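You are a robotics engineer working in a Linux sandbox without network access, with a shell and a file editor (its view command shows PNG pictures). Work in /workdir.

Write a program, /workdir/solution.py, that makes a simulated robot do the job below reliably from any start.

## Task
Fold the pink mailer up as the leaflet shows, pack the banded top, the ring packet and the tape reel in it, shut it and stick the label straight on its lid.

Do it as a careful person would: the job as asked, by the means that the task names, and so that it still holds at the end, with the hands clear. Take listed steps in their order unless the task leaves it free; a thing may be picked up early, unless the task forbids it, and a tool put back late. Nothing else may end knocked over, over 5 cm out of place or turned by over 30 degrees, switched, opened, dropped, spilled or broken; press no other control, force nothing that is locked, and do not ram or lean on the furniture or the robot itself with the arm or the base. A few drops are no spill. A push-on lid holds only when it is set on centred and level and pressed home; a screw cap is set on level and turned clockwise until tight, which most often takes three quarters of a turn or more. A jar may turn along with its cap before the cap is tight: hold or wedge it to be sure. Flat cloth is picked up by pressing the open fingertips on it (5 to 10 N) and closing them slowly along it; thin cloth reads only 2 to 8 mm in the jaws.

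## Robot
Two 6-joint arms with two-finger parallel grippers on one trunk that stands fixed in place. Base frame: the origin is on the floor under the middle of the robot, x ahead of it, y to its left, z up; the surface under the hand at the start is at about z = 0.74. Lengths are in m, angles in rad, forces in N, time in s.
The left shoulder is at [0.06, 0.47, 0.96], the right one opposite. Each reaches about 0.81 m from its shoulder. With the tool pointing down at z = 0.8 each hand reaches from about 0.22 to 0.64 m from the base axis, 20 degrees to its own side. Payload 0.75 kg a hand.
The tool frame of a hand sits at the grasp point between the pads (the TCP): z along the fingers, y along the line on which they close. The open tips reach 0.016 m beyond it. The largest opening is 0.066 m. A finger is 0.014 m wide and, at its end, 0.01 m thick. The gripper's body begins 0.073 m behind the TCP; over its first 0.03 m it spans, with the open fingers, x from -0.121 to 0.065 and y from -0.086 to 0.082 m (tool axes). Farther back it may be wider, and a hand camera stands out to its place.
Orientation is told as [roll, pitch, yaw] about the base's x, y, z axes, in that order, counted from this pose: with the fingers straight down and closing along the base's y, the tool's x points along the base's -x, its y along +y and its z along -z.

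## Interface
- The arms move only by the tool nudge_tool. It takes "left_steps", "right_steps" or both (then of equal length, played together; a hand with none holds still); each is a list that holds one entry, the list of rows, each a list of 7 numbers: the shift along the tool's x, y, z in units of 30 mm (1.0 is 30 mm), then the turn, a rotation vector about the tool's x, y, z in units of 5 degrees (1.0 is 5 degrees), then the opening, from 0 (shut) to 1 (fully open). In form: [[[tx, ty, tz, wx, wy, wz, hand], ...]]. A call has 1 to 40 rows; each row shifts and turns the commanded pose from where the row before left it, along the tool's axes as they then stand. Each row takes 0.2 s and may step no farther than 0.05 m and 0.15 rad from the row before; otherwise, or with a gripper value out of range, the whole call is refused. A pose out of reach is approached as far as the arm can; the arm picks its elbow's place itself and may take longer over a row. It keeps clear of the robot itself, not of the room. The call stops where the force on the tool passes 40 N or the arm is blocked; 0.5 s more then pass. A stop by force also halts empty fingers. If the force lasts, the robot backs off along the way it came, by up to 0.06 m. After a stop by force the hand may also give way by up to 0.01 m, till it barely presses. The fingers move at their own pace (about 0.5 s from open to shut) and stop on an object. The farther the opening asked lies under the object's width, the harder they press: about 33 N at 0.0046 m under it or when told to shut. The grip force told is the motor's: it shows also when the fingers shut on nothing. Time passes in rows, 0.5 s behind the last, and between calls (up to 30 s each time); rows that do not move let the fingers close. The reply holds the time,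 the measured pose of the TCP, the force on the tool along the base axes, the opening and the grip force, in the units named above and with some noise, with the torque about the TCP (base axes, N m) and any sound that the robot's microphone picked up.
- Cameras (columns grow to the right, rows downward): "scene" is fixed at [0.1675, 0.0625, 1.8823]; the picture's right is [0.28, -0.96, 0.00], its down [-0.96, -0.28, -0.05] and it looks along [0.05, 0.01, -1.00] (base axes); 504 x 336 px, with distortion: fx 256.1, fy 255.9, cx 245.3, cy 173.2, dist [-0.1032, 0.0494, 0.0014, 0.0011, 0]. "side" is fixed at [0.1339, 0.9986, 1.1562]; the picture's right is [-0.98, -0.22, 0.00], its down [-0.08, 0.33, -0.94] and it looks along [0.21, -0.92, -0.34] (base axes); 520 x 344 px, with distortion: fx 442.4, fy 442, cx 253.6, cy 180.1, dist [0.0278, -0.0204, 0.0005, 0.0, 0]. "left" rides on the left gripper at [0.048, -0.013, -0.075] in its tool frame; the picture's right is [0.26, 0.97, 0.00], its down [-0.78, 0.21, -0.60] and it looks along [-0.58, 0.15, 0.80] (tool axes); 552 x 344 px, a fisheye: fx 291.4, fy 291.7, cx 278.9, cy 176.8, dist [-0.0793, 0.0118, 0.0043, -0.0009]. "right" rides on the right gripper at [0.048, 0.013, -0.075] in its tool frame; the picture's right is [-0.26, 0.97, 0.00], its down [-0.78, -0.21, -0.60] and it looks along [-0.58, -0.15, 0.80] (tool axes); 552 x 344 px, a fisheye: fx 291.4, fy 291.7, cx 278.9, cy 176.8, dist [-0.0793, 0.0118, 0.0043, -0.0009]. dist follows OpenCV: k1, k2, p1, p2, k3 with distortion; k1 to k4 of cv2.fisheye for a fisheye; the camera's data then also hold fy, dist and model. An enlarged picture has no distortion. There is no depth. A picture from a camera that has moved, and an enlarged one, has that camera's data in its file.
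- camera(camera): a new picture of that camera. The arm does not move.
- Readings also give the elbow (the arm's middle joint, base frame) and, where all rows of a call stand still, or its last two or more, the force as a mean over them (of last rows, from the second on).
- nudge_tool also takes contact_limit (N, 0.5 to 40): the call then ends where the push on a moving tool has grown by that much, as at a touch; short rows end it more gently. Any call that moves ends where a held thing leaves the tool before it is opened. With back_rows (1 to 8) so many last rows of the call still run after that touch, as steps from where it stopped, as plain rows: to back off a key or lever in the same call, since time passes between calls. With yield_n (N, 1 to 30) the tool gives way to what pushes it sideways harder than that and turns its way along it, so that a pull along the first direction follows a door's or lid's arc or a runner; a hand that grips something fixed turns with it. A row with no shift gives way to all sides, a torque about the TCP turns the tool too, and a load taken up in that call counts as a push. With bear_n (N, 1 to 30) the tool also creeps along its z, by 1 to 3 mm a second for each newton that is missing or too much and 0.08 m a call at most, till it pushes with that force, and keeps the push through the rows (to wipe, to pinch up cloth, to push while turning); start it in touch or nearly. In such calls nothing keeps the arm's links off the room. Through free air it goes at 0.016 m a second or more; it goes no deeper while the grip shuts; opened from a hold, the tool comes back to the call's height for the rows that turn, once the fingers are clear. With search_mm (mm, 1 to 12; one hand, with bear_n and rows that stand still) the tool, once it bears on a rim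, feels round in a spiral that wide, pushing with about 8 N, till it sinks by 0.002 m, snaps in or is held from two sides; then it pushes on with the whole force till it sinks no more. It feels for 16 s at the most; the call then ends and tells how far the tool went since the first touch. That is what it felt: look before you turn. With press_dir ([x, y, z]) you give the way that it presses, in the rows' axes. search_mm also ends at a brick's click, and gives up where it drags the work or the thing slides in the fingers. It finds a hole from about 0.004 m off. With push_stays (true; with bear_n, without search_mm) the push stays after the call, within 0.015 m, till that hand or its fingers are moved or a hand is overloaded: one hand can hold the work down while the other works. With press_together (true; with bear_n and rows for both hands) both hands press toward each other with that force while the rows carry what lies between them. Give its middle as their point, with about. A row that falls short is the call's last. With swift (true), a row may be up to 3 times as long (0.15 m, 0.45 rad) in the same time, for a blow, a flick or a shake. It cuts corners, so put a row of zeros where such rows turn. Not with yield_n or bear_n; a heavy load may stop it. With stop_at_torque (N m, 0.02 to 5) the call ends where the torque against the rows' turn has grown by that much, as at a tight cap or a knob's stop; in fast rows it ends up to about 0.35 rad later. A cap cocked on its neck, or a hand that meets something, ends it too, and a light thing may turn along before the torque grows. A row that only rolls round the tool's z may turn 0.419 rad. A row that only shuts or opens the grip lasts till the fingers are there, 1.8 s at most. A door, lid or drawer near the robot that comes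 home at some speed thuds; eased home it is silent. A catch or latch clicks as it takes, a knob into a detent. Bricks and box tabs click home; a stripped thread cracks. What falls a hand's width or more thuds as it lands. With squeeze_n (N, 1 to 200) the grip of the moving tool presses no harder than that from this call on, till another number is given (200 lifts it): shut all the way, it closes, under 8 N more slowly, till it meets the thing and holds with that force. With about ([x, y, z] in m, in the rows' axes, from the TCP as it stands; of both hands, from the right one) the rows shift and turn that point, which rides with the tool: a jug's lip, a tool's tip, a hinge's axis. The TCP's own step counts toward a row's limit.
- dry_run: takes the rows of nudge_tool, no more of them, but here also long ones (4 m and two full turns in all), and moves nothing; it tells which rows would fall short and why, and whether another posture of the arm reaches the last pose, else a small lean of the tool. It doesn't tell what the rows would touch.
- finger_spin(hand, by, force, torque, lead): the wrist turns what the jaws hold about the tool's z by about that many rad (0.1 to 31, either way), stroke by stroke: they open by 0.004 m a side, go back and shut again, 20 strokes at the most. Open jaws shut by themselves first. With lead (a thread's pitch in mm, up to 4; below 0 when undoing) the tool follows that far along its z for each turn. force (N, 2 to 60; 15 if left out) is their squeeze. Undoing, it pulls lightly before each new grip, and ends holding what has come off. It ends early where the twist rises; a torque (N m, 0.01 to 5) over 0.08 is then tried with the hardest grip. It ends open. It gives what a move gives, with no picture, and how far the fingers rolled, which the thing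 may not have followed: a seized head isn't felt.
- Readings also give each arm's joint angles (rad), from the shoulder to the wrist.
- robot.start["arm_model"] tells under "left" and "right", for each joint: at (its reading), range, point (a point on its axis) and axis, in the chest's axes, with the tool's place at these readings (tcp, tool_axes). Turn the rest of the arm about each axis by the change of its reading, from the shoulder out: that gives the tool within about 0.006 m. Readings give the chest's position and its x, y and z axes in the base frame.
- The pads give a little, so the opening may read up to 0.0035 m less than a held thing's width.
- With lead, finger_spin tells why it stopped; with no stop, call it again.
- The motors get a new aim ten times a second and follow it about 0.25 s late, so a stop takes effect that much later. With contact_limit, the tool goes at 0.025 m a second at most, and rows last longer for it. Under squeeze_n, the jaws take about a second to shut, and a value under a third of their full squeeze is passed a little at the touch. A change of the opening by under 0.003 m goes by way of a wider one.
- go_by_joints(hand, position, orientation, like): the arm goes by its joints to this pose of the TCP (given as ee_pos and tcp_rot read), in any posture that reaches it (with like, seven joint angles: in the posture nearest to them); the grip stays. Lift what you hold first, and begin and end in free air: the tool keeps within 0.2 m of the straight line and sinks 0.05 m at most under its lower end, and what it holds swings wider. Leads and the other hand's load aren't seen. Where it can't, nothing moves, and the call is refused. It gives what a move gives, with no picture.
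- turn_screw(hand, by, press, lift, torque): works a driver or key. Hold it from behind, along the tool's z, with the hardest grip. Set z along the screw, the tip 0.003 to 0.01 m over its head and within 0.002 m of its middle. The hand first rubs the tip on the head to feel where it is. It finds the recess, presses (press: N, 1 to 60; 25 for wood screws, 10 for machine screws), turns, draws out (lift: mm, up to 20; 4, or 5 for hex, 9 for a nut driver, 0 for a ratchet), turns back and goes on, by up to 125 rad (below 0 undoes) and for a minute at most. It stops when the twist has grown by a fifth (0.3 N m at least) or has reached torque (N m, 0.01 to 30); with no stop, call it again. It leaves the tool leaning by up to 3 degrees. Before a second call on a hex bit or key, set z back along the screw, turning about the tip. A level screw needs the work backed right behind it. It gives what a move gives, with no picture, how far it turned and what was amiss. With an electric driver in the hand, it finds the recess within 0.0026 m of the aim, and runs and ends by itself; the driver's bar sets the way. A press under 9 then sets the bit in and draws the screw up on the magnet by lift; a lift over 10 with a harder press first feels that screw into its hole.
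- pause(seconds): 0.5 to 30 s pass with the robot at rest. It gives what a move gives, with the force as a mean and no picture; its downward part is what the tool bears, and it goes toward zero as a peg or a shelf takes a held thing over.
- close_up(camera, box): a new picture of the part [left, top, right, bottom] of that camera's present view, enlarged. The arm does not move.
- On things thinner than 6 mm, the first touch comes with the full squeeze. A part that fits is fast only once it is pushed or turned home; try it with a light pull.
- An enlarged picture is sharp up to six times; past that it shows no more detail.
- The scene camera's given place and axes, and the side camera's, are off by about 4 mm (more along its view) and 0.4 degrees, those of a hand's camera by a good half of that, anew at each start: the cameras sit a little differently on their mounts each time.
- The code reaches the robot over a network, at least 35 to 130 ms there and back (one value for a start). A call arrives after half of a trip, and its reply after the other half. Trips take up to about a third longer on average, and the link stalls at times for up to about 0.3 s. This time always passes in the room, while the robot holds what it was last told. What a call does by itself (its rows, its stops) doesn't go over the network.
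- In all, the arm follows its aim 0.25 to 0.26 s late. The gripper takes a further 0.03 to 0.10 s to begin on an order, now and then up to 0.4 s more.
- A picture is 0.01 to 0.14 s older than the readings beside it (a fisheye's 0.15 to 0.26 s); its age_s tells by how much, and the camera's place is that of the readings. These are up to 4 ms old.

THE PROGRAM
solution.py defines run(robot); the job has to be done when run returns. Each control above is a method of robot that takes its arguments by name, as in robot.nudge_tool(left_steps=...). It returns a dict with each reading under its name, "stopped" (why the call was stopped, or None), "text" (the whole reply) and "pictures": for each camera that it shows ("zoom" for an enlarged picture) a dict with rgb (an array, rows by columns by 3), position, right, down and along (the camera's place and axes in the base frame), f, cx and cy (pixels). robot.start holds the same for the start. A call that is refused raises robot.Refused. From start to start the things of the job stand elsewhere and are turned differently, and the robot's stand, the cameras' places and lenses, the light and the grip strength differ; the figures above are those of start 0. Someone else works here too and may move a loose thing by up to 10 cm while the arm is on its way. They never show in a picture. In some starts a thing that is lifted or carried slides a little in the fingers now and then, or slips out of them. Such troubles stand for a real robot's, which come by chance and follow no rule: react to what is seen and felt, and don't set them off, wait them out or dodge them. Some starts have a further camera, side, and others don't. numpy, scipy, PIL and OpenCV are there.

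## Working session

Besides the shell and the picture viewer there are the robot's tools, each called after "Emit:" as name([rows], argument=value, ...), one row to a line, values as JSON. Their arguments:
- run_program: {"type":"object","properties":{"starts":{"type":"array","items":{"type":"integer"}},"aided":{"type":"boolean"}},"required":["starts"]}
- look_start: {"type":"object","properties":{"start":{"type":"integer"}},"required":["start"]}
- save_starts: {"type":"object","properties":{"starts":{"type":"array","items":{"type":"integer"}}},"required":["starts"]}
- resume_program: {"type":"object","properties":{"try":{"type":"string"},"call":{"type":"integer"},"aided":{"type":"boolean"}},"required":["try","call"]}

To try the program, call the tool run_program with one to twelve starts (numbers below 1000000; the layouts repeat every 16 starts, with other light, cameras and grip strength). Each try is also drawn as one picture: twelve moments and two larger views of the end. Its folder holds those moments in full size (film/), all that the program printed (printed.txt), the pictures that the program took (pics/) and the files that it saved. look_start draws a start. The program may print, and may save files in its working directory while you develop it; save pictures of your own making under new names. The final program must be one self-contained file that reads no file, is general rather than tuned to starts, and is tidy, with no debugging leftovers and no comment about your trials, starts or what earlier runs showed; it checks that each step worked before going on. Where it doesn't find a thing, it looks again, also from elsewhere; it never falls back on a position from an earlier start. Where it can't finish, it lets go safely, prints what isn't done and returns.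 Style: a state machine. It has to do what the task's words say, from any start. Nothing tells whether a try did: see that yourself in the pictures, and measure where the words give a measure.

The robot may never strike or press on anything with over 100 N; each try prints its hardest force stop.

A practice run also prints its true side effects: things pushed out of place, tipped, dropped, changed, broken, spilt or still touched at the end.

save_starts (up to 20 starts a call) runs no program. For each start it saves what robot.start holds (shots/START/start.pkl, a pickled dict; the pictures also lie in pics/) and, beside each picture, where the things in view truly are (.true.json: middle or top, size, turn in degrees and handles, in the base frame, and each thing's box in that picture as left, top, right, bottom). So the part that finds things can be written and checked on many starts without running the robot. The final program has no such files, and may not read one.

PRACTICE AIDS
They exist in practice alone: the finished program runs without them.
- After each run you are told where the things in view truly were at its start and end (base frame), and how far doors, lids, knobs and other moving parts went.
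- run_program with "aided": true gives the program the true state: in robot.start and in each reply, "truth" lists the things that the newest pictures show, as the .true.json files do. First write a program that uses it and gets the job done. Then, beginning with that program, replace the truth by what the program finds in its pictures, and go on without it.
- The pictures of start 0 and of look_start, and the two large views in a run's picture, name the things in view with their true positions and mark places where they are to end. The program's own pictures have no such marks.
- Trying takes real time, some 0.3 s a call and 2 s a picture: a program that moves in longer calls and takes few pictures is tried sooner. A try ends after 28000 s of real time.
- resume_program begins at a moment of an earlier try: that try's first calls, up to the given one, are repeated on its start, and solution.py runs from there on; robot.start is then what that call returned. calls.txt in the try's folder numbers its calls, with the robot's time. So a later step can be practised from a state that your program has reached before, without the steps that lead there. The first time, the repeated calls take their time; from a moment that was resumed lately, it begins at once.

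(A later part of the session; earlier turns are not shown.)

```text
truly, at the end (base frame, m): pink mailer middle [0.337, 0.029, 0.741], turned -95.0 degrees; banded top middle [0.343, 0.031, 0.751], turned -95.0 degrees; pink mailer inside top [0.341, 0.028, 0.743], turned -95.0 degrees; ring packet middle [0.343, 0.028, 0.768], turned 176.0 degrees; tape reel middle [0.343, 0.03, 0.784], turned -155.0 degrees; label middle [0.338, 0.006, 0.814], turned -95.0 degrees; pink mailer left wall top middle [0.344, 0.109, 0.814], turned to 91.2 degrees (shut 90.0, open 0.0); pink mailer left lid wing middle [0.346, 0.1, 0.786], turned to 91.7 degrees (shut 90.0, open 0.0); pink mailer left outer wall middle [0.345, 0.112, 0.778], turned to 89.6 degrees (shut 90.0, open 0.0); pink mailer left inner wall middle [0.344, 0.105, 0.779], turned to 88.3 degrees (shut 90.0, open 0.0); pink mailer left front ear middle [0.317, 0.111, 0.777], turned to 89.4 degrees (shut 90.0, open 0.0); pink mailer left back ear middle [0.371, 0.106, 0.776], turned to 89.4 degrees (shut 90.0, open 0.0); pink mailer lid middle [0.338, 0.029, 0.812], turned to 91.8 degrees (shut 90.0, open 0.0); pink mailer front wall middle [0.288, 0.033, 0.778], turned to 89.2 degrees (shut 90.0, open 0.0); pink mailer tuck flap middle [0.291, 0.033, 0.777], turned to 87.9 degrees (shut 90.0, open 0.0); pink mailer back wall middle [0.385, 0.025, 0.778], turned to 91.0 degrees (shut 90.0, open 0.0)
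truly, parts that move: pink mailer front wall turns from 90 (shut) to 0 (open) degrees: -0 at the start, -0 to 140 on the way, 89.2 at the end; pink mailer right front ear turns from 90 (shut) to 0 (open) degrees: -0 at the start, -7 to 157.6 on the way, 89.8 at the end; pink mailer right outer wall turns from 90 (shut) to 0 (open) degrees: -0 at the start, -1.4 to 90.1 on the way, 89.7 at the end; pink mailer right wall top turns from 90 (shut) to 0 (open) degrees: 0 at the start, -2.3 to 94.8 on the way, 93.8 at the end; pink mailer left front ear turns from 90 (shut) to 0 (open) degrees: -0 at the start, -7 to 158 on the way, 89.4 at the end; pink mailer back wall turns from 90 (shut) to 0 (open) degrees: -0 at the start, -0.6 to 92.8 on the way, 91 at the end; pink mailer right back ear turns from 90 (shut) to 0 (open) degrees: 0 at the start, -16.9 to 153 on the way, 89.5 at the end; pink mailer right inner wall turns from 90 (shut) to 0 (open) degrees: 0 at the start, -0.1 to 110.4 on the way, 85.6 at the end
The mailer is packed, shut and labelled.

start 138: the program ran to its end; ended at 1081 s after 536 calls; force stops 0; side effects: none; picture: runs/114_start138/film.png
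truly, at the start (base frame, m): pink mailer middle [0.326, 0.057, 0.741], turned -69.0 degrees; banded top middle [0.422, 0.396, 0.757], turned -81.0 degrees; pink mailer inside top [0.33, 0.059, 0.743], turned -69.0 degrees; ring packet middle [0.268, 0.511, 0.748], turned -83.0 degrees; tape reel middle [0.279, 0.359, 0.757], turned -85.0 degrees; label middle [0.274, -0.325, 0.815], turned -90.0 degrees; pink mailer front wall middle [0.247, 0.027, 0.741], turned to -0.0 degrees (shut 90.0, open 0.0); pink mailer right front ear middle [0.284, -0.068, 0.741], turned to -0.0 degrees (shut 90.0, open 0.0); pink mailer right outer wall middle [0.369, -0.055, 0.741], turned to -0.0 degrees (shut 90.0, open 0.0); pink mailer left front ear middle [0.211, 0.122, 0.741], turned to -0.0 degrees (shut 90.0, open 0.0); pink mailer back wall middle [0.406, 0.088, 0.741], turned to -0.0 degrees (shut 90.0, open 0.0); pink mailer left outer wall middle [0.283, 0.169, 0.741], turned to -0.0 degrees (shut 90.0, open 0.0); pink mailer right wall top middle [0.383, -0.092, 0.741], turned to 0.0 degrees (shut 90.0, open 0.0); pink mailer right back ear middle [0.441, -0.007, 0.741], turned to 0.0 degrees (shut 90.0, open 0.0); pink mailer left back ear middle [0.368, 0.182, 0.741], turned to 0.0 degrees (shut 90.0, open 0.0); pink mailer left wall top middle [0.269, 0.206, 0.741], turned to 0.0 degrees (shut 90.0, open 0.0)
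truly, at the end (base frame, m): pink mailer middle [0.353, 0.031, 0.741], turned -93.0 degrees; banded top middle [0.36, 0.033, 0.751], turned -93.0 degrees; pink mailer inside top [0.357, 0.031, 0.743], turned -93.0 degrees; ring packet middle [0.359, 0.028, 0.768], turned 176.0 degrees; tape reel middle [0.361, 0.03, 0.784], turned -119.0 degrees; label middle [0.354, 0.007, 0.814], turned -92.0 degrees; pink mailer left wall top middle [0.357, 0.111, 0.815], turned to 90.2 degrees (shut 90.0, open 0.0); pink mailer left lid wing middle [0.36, 0.102, 0.786], turned to 90.8 degrees (shut 90.0, open 0.0); pink mailer left outer wall middle [0.357, 0.114, 0.778], turned to 89.6 degrees (shut 90.0, open 0.0); pink mailer left inner wall middle [0.357, 0.107, 0.779], turned to 89.2 degrees (shut 90.0, open 0.0); pink mailer left front ear middle [0.326, 0.112, 0.778], turned to 89.4 degrees (shut 90.0, open 0.0); pink mailer left back ear middle [0.384, 0.109, 0.776], turned to 89.4 degrees (shut 90.0, open 0.0); pink mailer lid middle [0.353, 0.031, 0.812], turned to 91.7 degrees (shut 90.0, open 0.0); label feeder middle [0.315, -0.325, 0.777], turned -90.0 degrees; pink mailer back wall middle [0.401, 0.028, 0.778], turned to 91.0 degrees (shut 90.0, open 0.0); pink mailer tuck flap middle [0.307, 0.033, 0.777], turned to 87.8 degrees (shut 90.0, open 0.0)
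truly, parts that move: pink mailer front wall turns from 90 (shut) to 0 (open) degrees: -0 at the start, -0 to 139.6 on the way, 84.3 at the end; pink mailer right front ear turns from 90 (shut) to 0 (open) degrees: -0 at the start, -6.7 to 158.8 on the way, 89.7 at the end; pink mailer right outer wall turns from 90 (shut) to 0 (open) degrees: -0 at the start, -2.1 to 90.2 on the way, 89.6 at the end; pink mailer left front ear turns from 90 (shut) to 0 (open) degrees: -0 at the start, -6.7 to 156.3 on the way, 89.4 at the end; pink mailer back wall turns from 90 (shut) to 0 (open) degrees: -0 at the start, -0.7 to 92.8 on the way, 91 at the end; pink mailer left outer wall turns from 90 (shut) to 0 (open) degrees: -0 at the start, -0.9 to 90.5 on the way, 89.6 at the end; pink mailer right wall top turns from 90 (shut) to 0 (open) degrees: 0 at the start, -1.3 to 93 on the way, 90.2 at the end; pink mailer right back ear turns from 90 (shut) to 0 (open) degrees: 0 at the start, -16 to 148.2 on the way, 89.4 at the end
The mailer is packed, shut and labelled.

start 139: the program ran to its end; ended at 1024 s after 478 calls; force stops 0; side effects: none; picture: runs/114_start139/film.png
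truly, at the start (base frame, m): pink mailer middle [0.348, -0.078, 0.741], turned -119.0 degrees; banded top middle [0.537, 0.413, 0.754], turned -3.0 degrees; pink mailer inside top [0.352, -0.08, 0.743], turned -119.0 degrees; ring packet middle [0.422, 0.336, 0.757], turned -95.0 degrees; tape reel middle [0.354, 0.288, 0.757], turned -87.0 degrees; label middle [0.325, -0.364, 0.815], turned -91.0 degrees; pink mailer front wall middle [0.274, -0.037, 0.741], turned to -0.0 degrees (shut 90.0, open 0.0); pink mailer right front ear middle [0.225, -0.126, 0.741], turned to -0.0 degrees (shut 90.0, open 0.0); pink mailer right outer wall middle [0.29, -0.183, 0.741], turned to -0.0 degrees (shut 90.0, open 0.0); pink mailer right wall top middle [0.271, -0.218, 0.741], turned to 0.0 degrees (shut 90.0, open 0.0); pink mailer left front ear middle [0.324, 0.051, 0.741], turned to -0.0 degrees (shut 90.0, open 0.0); pink mailer right back ear middle [0.372, -0.208, 0.741], turned to 0.0 degrees (shut 90.0, open 0.0); pink mailer back wall middle [0.423, -0.12, 0.741], turned to -0.0 degrees (shut 90.0, open 0.0); pink mailer right inner wall middle [0.252, -0.252, 0.741], turned to 0.0 degrees (shut 90.0, open 0.0); pink mailer left inner wall middle [0.445, 0.096, 0.741], turned to 0.0 degrees (shut 90.0, open 0.0); pink mailer left wall top middle [0.426, 0.062, 0.741], turned to 0.0 degrees (shut 90.0, open 0.0)
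truly, at the end (base frame, m): pink mailer middle [0.35, 0.031, 0.742], turned -94.0 degrees; banded top middle [0.349, 0.029, 0.751], turned -92.0 degrees; pink mailer inside top [0.354, 0.031, 0.743], turned -94.0 degrees; ring packet middle [0.356, 0.028, 0.768], turned 177.0 degrees; tape reel middle [0.353, 0.032, 0.784], turned -120.0 degrees; label middle [0.325, -0.364, 0.815], turned -91.0 degrees; label feeder middle [0.365, -0.365, 0.777], turned -91.0 degrees; small green board middle [0.428, 0.317, 0.744], turned -87.0 degrees; pink mailer left lid wing middle [0.409, 0.126, 0.861], turned to -5.8 degrees (shut 90.0, open 0.0); pink mailer left wall top middle [0.355, 0.111, 0.814], turned to 94.9 degrees (shut 90.0, open 0.0); pink mailer left front ear middle [0.328, 0.113, 0.776], turned to 89.5 degrees (shut 90.0, open 0.0); pink mailer left outer wall middle [0.356, 0.114, 0.778], turned to 89.6 degrees (shut 90.0, open 0.0); pink mailer tuck flap middle [0.375, 0.029, 0.929], turned to 53.2 degrees (shut 90.0, open 0.0); pink mailer right lid wing middle [0.371, -0.056, 0.861], turned to 59.6 degrees (shut 90.0, open 0.0); pink mailer left inner wall middle [0.355, 0.107, 0.778], turned to 84.5 degrees (shut 90.0, open 0.0); pink mailer left back ear middle [0.383, 0.109, 0.776], turned to 89.4 degrees (shut 90.0, open 0.0)
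truly, parts that move: pink mailer front wall turns from 90 (shut) to 0 (open) degrees: -0 at the start, -0 to 141.1 on the way, 90.3 at the end; pink mailer right front ear turns from 90 (shut) to 0 (open) degrees: -0 at the start, -9.3 to 157.8 on the way, 89.5 at the end; pink mailer right outer wall turns from 90 (shut) to 0 (open) degrees: -0 at the start, -1 to 90 on the way, 89.7 at the end; pink mailer right wall top turns from 90 (shut) to 0 (open) degrees: 0 at the start, -1.1 to 95.1 on the way, 81.1 at the end; pink mailer left front ear turns from 90 (shut) to 0 (open) degrees: -0 at the start, -9.3 to 160.8 on the way, 89.5 at the end; pink mailer right back ear turns from 90 (shut) to 0 (open) degrees: 0 at the start, -16.7 to 148.8 on the way, 89.4 at the end; pink mailer back wall turns from 90 (shut) to 0 (open) degrees: -0 at the start, -0.6 to 92.8 on the way, 89.9 at the end; pink mailer right inner wall turns from 90 (shut) to 0 (open) degrees: 0 at the start, -0.1 to 110.8 on the way, 98.1 at the end
Stopped: the right wing of the lid is not folded.
Not done: shut the lid; stick the label on; get the label straight.

start 140: the program ran to its end; ended at 1123 s after 539 calls; force stops 0; side effects: none; picture: runs/114_start140/film.png
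truly, at the start (base frame, m): pink mailer middle [0.313, -0.024, 0.741], turned -114.0 degrees; banded top middle [0.413, 0.353, 0.757], turned -89.0 degrees; pink mailer inside top [0.317, -0.026, 0.743], turned -114.0 degrees; ring packet middle [0.277, 0.513, 0.748], turned 108.0 degrees; tape reel middle [0.267, 0.335, 0.757], turned -93.0 degrees; label middle [0.275, -0.325, 0.815], turned -90.0 degrees; small green board middle [0.343, 0.356, 0.744], turned -93.0 degrees; pink mailer front wall middle [0.236, 0.011, 0.741], turned to -0.0 degrees (shut 90.0, open 0.0); pink mailer back wall middle [0.392, -0.059, 0.741], turned to -0.0 degrees (shut 90.0, open 0.0); pink mailer right outer wall middle [0.264, -0.133, 0.741], turned to -0.0 degrees (shut 90.0, open 0.0); pink mailer right front ear middle [0.195, -0.082, 0.741], turned to -0.0 degrees (shut 90.0, open 0.0); pink mailer left front ear middle [0.279, 0.103, 0.741], turned to -0.0 degrees (shut 90.0, open 0.0); pink mailer left outer wall middle [0.363, 0.085, 0.741], turned to -0.0 degrees (shut 90.0, open 0.0); pink mailer right back ear middle [0.348, -0.151, 0.741], turned to 0.0 degrees (shut 90.0, open 0.0); pink mailer left inner wall middle [0.395, 0.157, 0.741], turned to 0.0 degrees (shut 90.0, open 0.0); pink mailer right wall top middle [0.248, -0.17, 0.741], turned to 0.0 degrees (shut 90.0, open 0.0)
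truly, at the end (base frame, m): pink mailer middle [0.364, 0.04, 0.741], turned -96.0 degrees; banded top middle [0.371, 0.042, 0.751], turned -96.0 degrees; pink mailer inside top [0.368, 0.039, 0.743], turned -96.0 degrees; ring packet middle [0.369, 0.037, 0.768], turned -6.0 degrees; tape reel middle [0.37, 0.039, 0.784], turned -116.0 degrees; label middle [0.363, 0.016, 0.814], turned -96.0 degrees; pink mailer left wall top middle [0.373, 0.119, 0.814], turned to 94.6 degrees (shut 90.0, open 0.0); pink mailer left lid wing middle [0.375, 0.11, 0.786], turned to 92.1 degrees (shut 90.0, open 0.0); pink mailer left outer wall middle [0.373, 0.123, 0.778], turned to 89.7 degrees (shut 90.0, open 0.0); pink mailer left front ear middle [0.343, 0.123, 0.778], turned to 89.4 degrees (shut 90.0, open 0.0); pink mailer left inner wall middle [0.373, 0.115, 0.778], turned to 84.8 degrees (shut 90.0, open 0.0); pink mailer left back ear middle [0.4, 0.116, 0.776], turned to 89.4 degrees (shut 90.0, open 0.0); pink mailer lid middle [0.364, 0.04, 0.812], turned to 91.7 degrees (shut 90.0, open 0.0); small green board middle [0.343, 0.357, 0.744], turned -93.0 degrees; label feeder middle [0.315, -0.325, 0.777], turned -90.0 degrees; pink mailer tuck flap middle [0.318, 0.045, 0.777], turned to 87.8 degrees (shut 90.0, open 0.0)
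truly, parts that move: pink mailer front wall turns from 90 (shut) to 0 (open) degrees: -0 at the start, -0 to 140.2 on the way, 84.6 at the end; pink mailer back wall turns from 90 (shut) to 0 (open) degrees: -0 at the start, -0.6 to 92.8 on the way, 91 at the end; pink mailer right outer wall turns from 90 (shut) to 0 (open) degrees: -0 at the start, -0.6 to 90.2 on the way, 89.6 at the end; pink mailer right front ear turns from 90 (shut) to 0 (open) degrees: -0 at the start, -7.4 to 156.2 on the way, 89.5 at the end; pink mailer left front ear turns from 90 (shut) to 0 (open) degrees: -0 at the start, -7.4 to 157.4 on the way, 89.4 at the end; pink mailer left outer wall turns from 90 (shut) to 0 (open) degrees: -0 at the start, -1 to 90.5 on the way, 89.7 at the end; pink mailer right back ear turns from 90 (shut) to 0 (open) degrees: 0 at the start, -21.9 to 148.3 on the way, 89.4 at the end; pink mailer left inner wall turns from 90 (shut) to 0 (open) degrees: 0 at the start, 0 to 110.3 on the way, 84.8 at the end
The mailer is packed, shut and labelled.

start 141: the program ran to its end; ended at 1062 s after 522 calls; force stops 0; side effects: none; picture: runs/114_start141/film.png
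truly, at the start (base frame, m): pink mailer middle [0.296, -0.115, 0.741], turned -110.0 degrees; banded top middle [0.424, 0.33, 0.757], turned -87.0 degrees; pink mailer inside top [0.3, -0.117, 0.743], turned -110.0 degrees; ring packet middle [0.349, 0.351, 0.757], turned -99.0 degrees; tape reel middle [0.279, 0.306, 0.757], turned -91.0 degrees; label middle [0.274, -0.425, 0.815], turned -90.0 degrees; pink mailer back wall middle [0.377, -0.144, 0.741], turned to -0.0 degrees (shut 90.0, open 0.0); pink mailer left back ear middle [0.41, -0.048, 0.741], turned to 0.0 degrees (shut 90.0, open 0.0); pink mailer right back ear middle [0.341, -0.239, 0.741], turned to 0.0 degrees (shut 90.0, open 0.0); pink mailer front wall middle [0.216, -0.087, 0.741], turned to -0.0 degrees (shut 90.0, open 0.0); pink mailer left outer wall middle [0.337, -0.002, 0.741], turned to -0.0 degrees (shut 90.0, open 0.0); pink mailer right outer wall middle [0.256, -0.228, 0.741], turned to -0.0 degrees (shut 90.0, open 0.0); pink mailer left inner wall middle [0.363, 0.072, 0.741], turned to 0.0 degrees (shut 90.0, open 0.0); pink mailer lid middle [0.456, -0.172, 0.741], turned to -0.0 degrees (shut 90.0, open 0.0); small green board middle [0.354, 0.331, 0.744], turned -91.0 degrees; pink mailer left front ear middle [0.251, 0.008, 0.741], turned to -0.0 degrees (shut 90.0, open 0.0)
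truly, at the end (base frame, m): pink mailer middle [0.357, 0.027, 0.741], turned -94.0 degrees; banded top middle [0.364, 0.028, 0.751], turned -94.0 degrees; pink mailer inside top [0.361, 0.027, 0.743], turned -94.0 degrees; ring packet middle [0.364, 0.026, 0.768], turned 176.0 degrees; tape reel middle [0.361, 0.027, 0.784], turned -127.0 degrees; label middle [0.358, 0.003, 0.814], turned -93.0 degrees; pink mailer left wall top middle [0.363, 0.107, 0.814], turned to 94.3 degrees (shut 90.0, open 0.0); pink mailer left lid wing middle [0.365, 0.098, 0.786], turned to 92.3 degrees (shut 90.0, open 0.0); pink mailer left outer wall middle [0.363, 0.11, 0.778], turned to 89.6 degrees (shut 90.0, open 0.0); pink mailer left inner wall middle [0.363, 0.103, 0.778], turned to 85.1 degrees (shut 90.0, open 0.0); pink mailer left front ear middle [0.332, 0.109, 0.778], turned to 89.5 degrees (shut 90.0, open 0.0); pink mailer left back ear middle [0.39, 0.105, 0.776], turned to 89.4 degrees (shut 90.0, open 0.0); pink mailer lid middle [0.357, 0.027, 0.812], turned to 91.7 degrees (shut 90.0, open 0.0); label feeder middle [0.315, -0.425, 0.777], turned -90.0 degrees; small green board middle [0.354, 0.331, 0.744], turned -91.0 degrees; pink mailer tuck flap middle [0.311, 0.031, 0.777], turned to 87.8 degrees (shut 90.0, open 0.0)
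truly, parts that move: pink mailer back wall turns from 90 (shut) to 0 (open) degrees: -0 at the start, -0.7 to 92.9 on the way, 91 at the end; pink mailer left back ear turns from 90 (shut) to 0 (open) degrees: 0 at the start, -16.3 to 147.9 on the way, 89.4 at the end; pink mailer right back ear turns from 90 (shut) to 0 (open) degrees: 0 at the start, -16.3 to 151.6 on the way, 89.4 at the end; pink mailer front wall turns from 90 (shut) to 0 (open) degrees: -0 at the start, -0 to 139 on the way, 84.5 at the end; pink mailer left outer wall turns from 90 (shut) to 0 (open) degrees: -0 at the start, -0.1 to 90.5 on the way, 89.6 at the end; pink mailer right outer wall turns from 90 (shut) to 0 (open) degrees: -0 at the start, -1.8 to 90.4 on the way, 89.6 at the end; pink mailer left inner wall turns from 90 (shut) to 0 (open) degrees: 0 at the start, 0 to 110.2 on the way, 85.1 at the end; pink mailer lid turns from 90 (shut) to 0 (open) degrees: -0 at the start, -0.9 to 91.8 on the way, 91.7 at the end
The mailer is packed, shut and labelled.

start 142: the program ran to its end; ended at 1147 s after 542 calls; force stops 0; side effects: none; picture: runs/114_start142/film.png
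truly, at the start (base frame, m): pink mailer middle [0.318, 0.046, 0.741], turned -69.0 degrees; banded top middle [0.425, 0.42, 0.757], turned -86.0 degrees; pink mailer inside top [0.322, 0.048, 0.743], turned -69.0 degrees; ring packet middle [0.468, 0.588, 0.748], turned 168.0 degrees; tape reel middle [0.261, 0.298, 0.75], turned -71.0 degrees; label middle [0.324, -0.275, 0.815], turned -90.0 degrees; pink mailer front wall middle [0.239, 0.016, 0.741], turned to -0.0 degrees (shut 90.0, open 0.0); pink mailer right front ear middle [0.275, -0.078, 0.741], turned to -0.0 degrees (shut 90.0, open 0.0); pink mailer right outer wall middle [0.36, -0.066, 0.741], turned to -0.0 degrees (shut 90.0, open 0.0); pink mailer left front ear middle [0.204, 0.112, 0.741], turned to -0.0 degrees (shut 90.0, open 0.0); pink mailer back wall middle [0.399, 0.076, 0.741], turned to -0.0 degrees (shut 90.0, open 0.0); small green board middle [0.355, 0.42, 0.744], turned -90.0 degrees; pink mailer left outer wall middle [0.276, 0.159, 0.742], turned to 0.0 degrees (shut 90.0, open 0.0); pink mailer right wall top middle [0.374, -0.104, 0.741], turned to 0.0 degrees (shut 90.0, open 0.0); pink mailer right back ear middle [0.433, -0.019, 0.741], turned to 0.0 degrees (shut 90.0, open 0.0); pink mailer left back ear middle [0.361, 0.171, 0.741], turned to 0.0 degrees (shut 90.0, open 0.0)
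truly, at the end (base frame, m): pink mailer middle [0.348, 0.057, 0.741], turned -97.0 degrees; banded top middle [0.35, 0.059, 0.751], turned -97.0 degrees; pink mailer inside top [0.352, 0.057, 0.743], turned -97.0 degrees; ring packet middle [0.351, 0.056, 0.768], turned -6.0 degrees; tape reel middle [0.353, 0.058, 0.784], turned 130.0 degrees; label middle [0.347, 0.034, 0.814], turned -96.0 degrees; pink mailer left wall top middle [0.357, 0.137, 0.814], turned to 90.6 degrees (shut 90.0, open 0.0); pink mailer left lid wing middle [0.359, 0.128, 0.786], turned to 91.3 degrees (shut 90.0, open 0.0); pink mailer left outer wall middle [0.357, 0.14, 0.778], turned to 89.6 degrees (shut 90.0, open 0.0); pink mailer left inner wall middle [0.357, 0.133, 0.779], turned to 88.9 degrees (shut 90.0, open 0.0); pink mailer left front ear middle [0.325, 0.14, 0.779], turned to 89.7 degrees (shut 90.0, open 0.0); pink mailer left back ear middle [0.384, 0.134, 0.776], turned to 89.4 degrees (shut 90.0, open 0.0); pink mailer lid middle [0.348, 0.057, 0.812], turned to 91.8 degrees (shut 90.0, open 0.0); pink mailer back wall middle [0.396, 0.052, 0.778], turned to 91.0 degrees (shut 90.0, open 0.0); pink mailer tuck flap middle [0.301, 0.063, 0.777], turned to 87.7 degrees (shut 90.0, open 0.0); pink mailer front wall middle [0.295, 0.063, 0.777], turned to 82.9 degrees (shut 90.0, open 0.0)
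truly, parts that move: pink mailer front wall turns from 90 (shut) to 0 (open) degrees: -0 at the start, -0 to 138 on the way, 82.9 at the end; pink mailer right front ear turns from 90 (shut) to 0 (open) degrees: -0 at the start, -4.3 to 154.5 on the way, 89.5 at the end; pink mailer right outer wall turns from 90 (shut) to 0 (open) degrees: -0 at the start, -1.9 to 90 on the way, 89.6 at the end; pink mailer left front ear turns from 90 (shut) to 0 (open) degrees: -0 at the start, -4.3 to 160.1 on the way, 89.7 at the end; pink mailer back wall turns from 90 (shut) to 0 (open) degrees: -0 at the start, -0.7 to 92.9 on the way, 91 at the end; pink mailer left outer wall turns from 90 (shut) to 0 (open) degrees: 0 at the start, -0.1 to 90.5 on the way, 89.6 at the end; pink mailer right wall top turns from 90 (shut) to 0 (open) degrees: 0 at the start, -1.2 to 92.8 on the way, 87.6 at the end; pink mailer right back ear turns from 90 (shut) to 0 (open) degrees: 0 at the start, -14.2 to 151.1 on the way, 89.4 at the end
The mailer is packed, shut and labelled.

start 143: the program ran to its end; ended at 1055 s after 510 calls; force stops 0; side effects: none; picture: runs/114_start143/film.png
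truly, at the start (base frame, m): pink mailer middle [0.36, 0.106, 0.741], turned -61.0 degrees; banded top middle [0.475, 0.413, 0.757], turned -85.0 degrees; pink mailer inside top [0.364, 0.107, 0.743], turned -61.0 degrees; ring packet middle [0.474, 0.567, 0.748], turned -56.0 degrees; tape reel middle [0.33, 0.386, 0.757], turned -89.0 degrees; label middle [0.374, -0.275, 0.815], turned -90.0 degrees; pink mailer front wall middle [0.286, 0.064, 0.741], turned to 0.0 degrees (shut 90.0, open 0.0); pink mailer right front ear middle [0.336, -0.024, 0.741], turned to -0.0 degrees (shut 90.0, open 0.0); pink mailer left front ear middle [0.237, 0.154, 0.741], turned to -0.0 degrees (shut 90.0, open 0.0); pink mailer right outer wall middle [0.418, 0.001, 0.741], turned to -0.0 degrees (shut 90.0, open 0.0); small green board middle [0.405, 0.412, 0.744], turned -89.0 degrees; pink mailer right wall top middle [0.438, -0.034, 0.741], turned to 0.0 degrees (shut 90.0, open 0.0); pink mailer left outer wall middle [0.302, 0.211, 0.741], turned to -0.0 degrees (shut 90.0, open 0.0); pink mailer back wall middle [0.435, 0.147, 0.741], turned to -0.0 degrees (shut 90.0, open 0.0); pink mailer right inner wall middle [0.456, -0.068, 0.741], turned to 0.0 degrees (shut 90.0, open 0.0); pink mailer right back ear middle [0.483, 0.057, 0.741], turned to 0.0 degrees (shut 90.0, open 0.0)
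truly, at the end (base frame, m): pink mailer middle [0.355, 0.056, 0.741], turned -93.0 degrees; banded top middle [0.36, 0.054, 0.751], turned -92.0 degrees; pink mailer inside top [0.359, 0.056, 0.743], turned -93.0 degrees; ring packet middle [0.36, 0.053, 0.768], turned 177.0 degrees; tape reel middle [0.358, 0.056, 0.784], turned -138.0 degrees; label middle [0.358, 0.034, 0.814], turned -93.0 degrees; pink mailer left wall top middle [0.359, 0.136, 0.814], turned to 94.3 degrees (shut 90.0, open 0.0); pink mailer left lid wing middle [0.362, 0.127, 0.786], turned to 93.1 degrees (shut 90.0, open 0.0); pink mailer left outer wall middle [0.359, 0.14, 0.778], turned to 89.6 degrees (shut 90.0, open 0.0); pink mailer left front ear middle [0.328, 0.138, 0.778], turned to 89.4 degrees (shut 90.0, open 0.0); pink mailer left inner wall middle [0.359, 0.133, 0.778], turned to 85.1 degrees (shut 90.0, open 0.0); pink mailer left back ear middle [0.386, 0.135, 0.776], turned to 89.4 degrees (shut 90.0, open 0.0); pink mailer lid middle [0.355, 0.056, 0.812], turned to 91.7 degrees (shut 90.0, open 0.0); pink mailer tuck flap middle [0.309, 0.059, 0.777], turned to 87.8 degrees (shut 90.0, open 0.0); pink mailer back wall middle [0.403, 0.054, 0.778], turned to 91.0 degrees (shut 90.0, open 0.0); pink mailer front wall middle [0.303, 0.059, 0.777], turned to 84.4 degrees (shut 90.0, open 0.0)
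truly, parts that move: pink mailer front wall turns from 90 (shut) to 0 (open) degrees: 0 at the start, 0 to 138.7 on the way, 84.4 at the end; pink mailer right front ear turns from 90 (shut) to 0 (open) degrees: -0 at the start, -5.2 to 157.9 on the way, 89.7 at the end; pink mailer left front ear turns from 90 (shut) to 0 (open) degrees: -0 at the start, -5.2 to 159 on the way, 89.4 at the end; pink mailer right outer wall turns from 90 (shut) to 0 (open) degrees: -0 at the start, -0.8 to 90.3 on the way, 89.6 at the end; pink mailer right wall top turns from 90 (shut) to 0 (open) degrees: 0 at the start, -2.9 to 93.1 on the way, 87.8 at the end; pink mailer left outer wall turns from 90 (shut) to 0 (open) degrees: -0 at the start, -1.2 to 90.5 on the way, 89.6 at the end; pink mailer back wall turns from 90 (shut) to 0 (open) degrees: -0 at the start, -0.6 to 92.8 on the way, 91 at the end; pink mailer right inner wall turns from 90 (shut) to 0 (open) degrees: 0 at the start, 0 to 110.3 on the way, 91.6 at the end
The mailer is packed, shut and labelled.
```

```bash
cd /workdir && cmp solution.py final_v1.py && echo same && wc -l solution.py src/*.py && ls runs/114_start139 runs/114_start139/film && ls runs/114_start139/pics | wc -l && cat runs/114_start139/printed.txt
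```

```text
same
  2086 solution.py
   486 src/a_base.py
   153 src/a_goods.py
   357 src/b_move.py
   800 src/c_work.py
   290 src/d_job.py
  4172 total
runs/114_start139:
calls.txt
film
film.png
pics
printed.txt
solution.py

runs/114_start139/film:
00_0s.png
01_32s.png
02_63s.png
03_98s.png
04_157s.png
05_232s.png
06_313s.png
07_459s.png
08_635s.png
09_785s.png
10_922s.png
11_1024s.png
194
Stopped: the right wing of the lid is not folded.
Not done: shut the lid; stick the label on; get the label straight.
```

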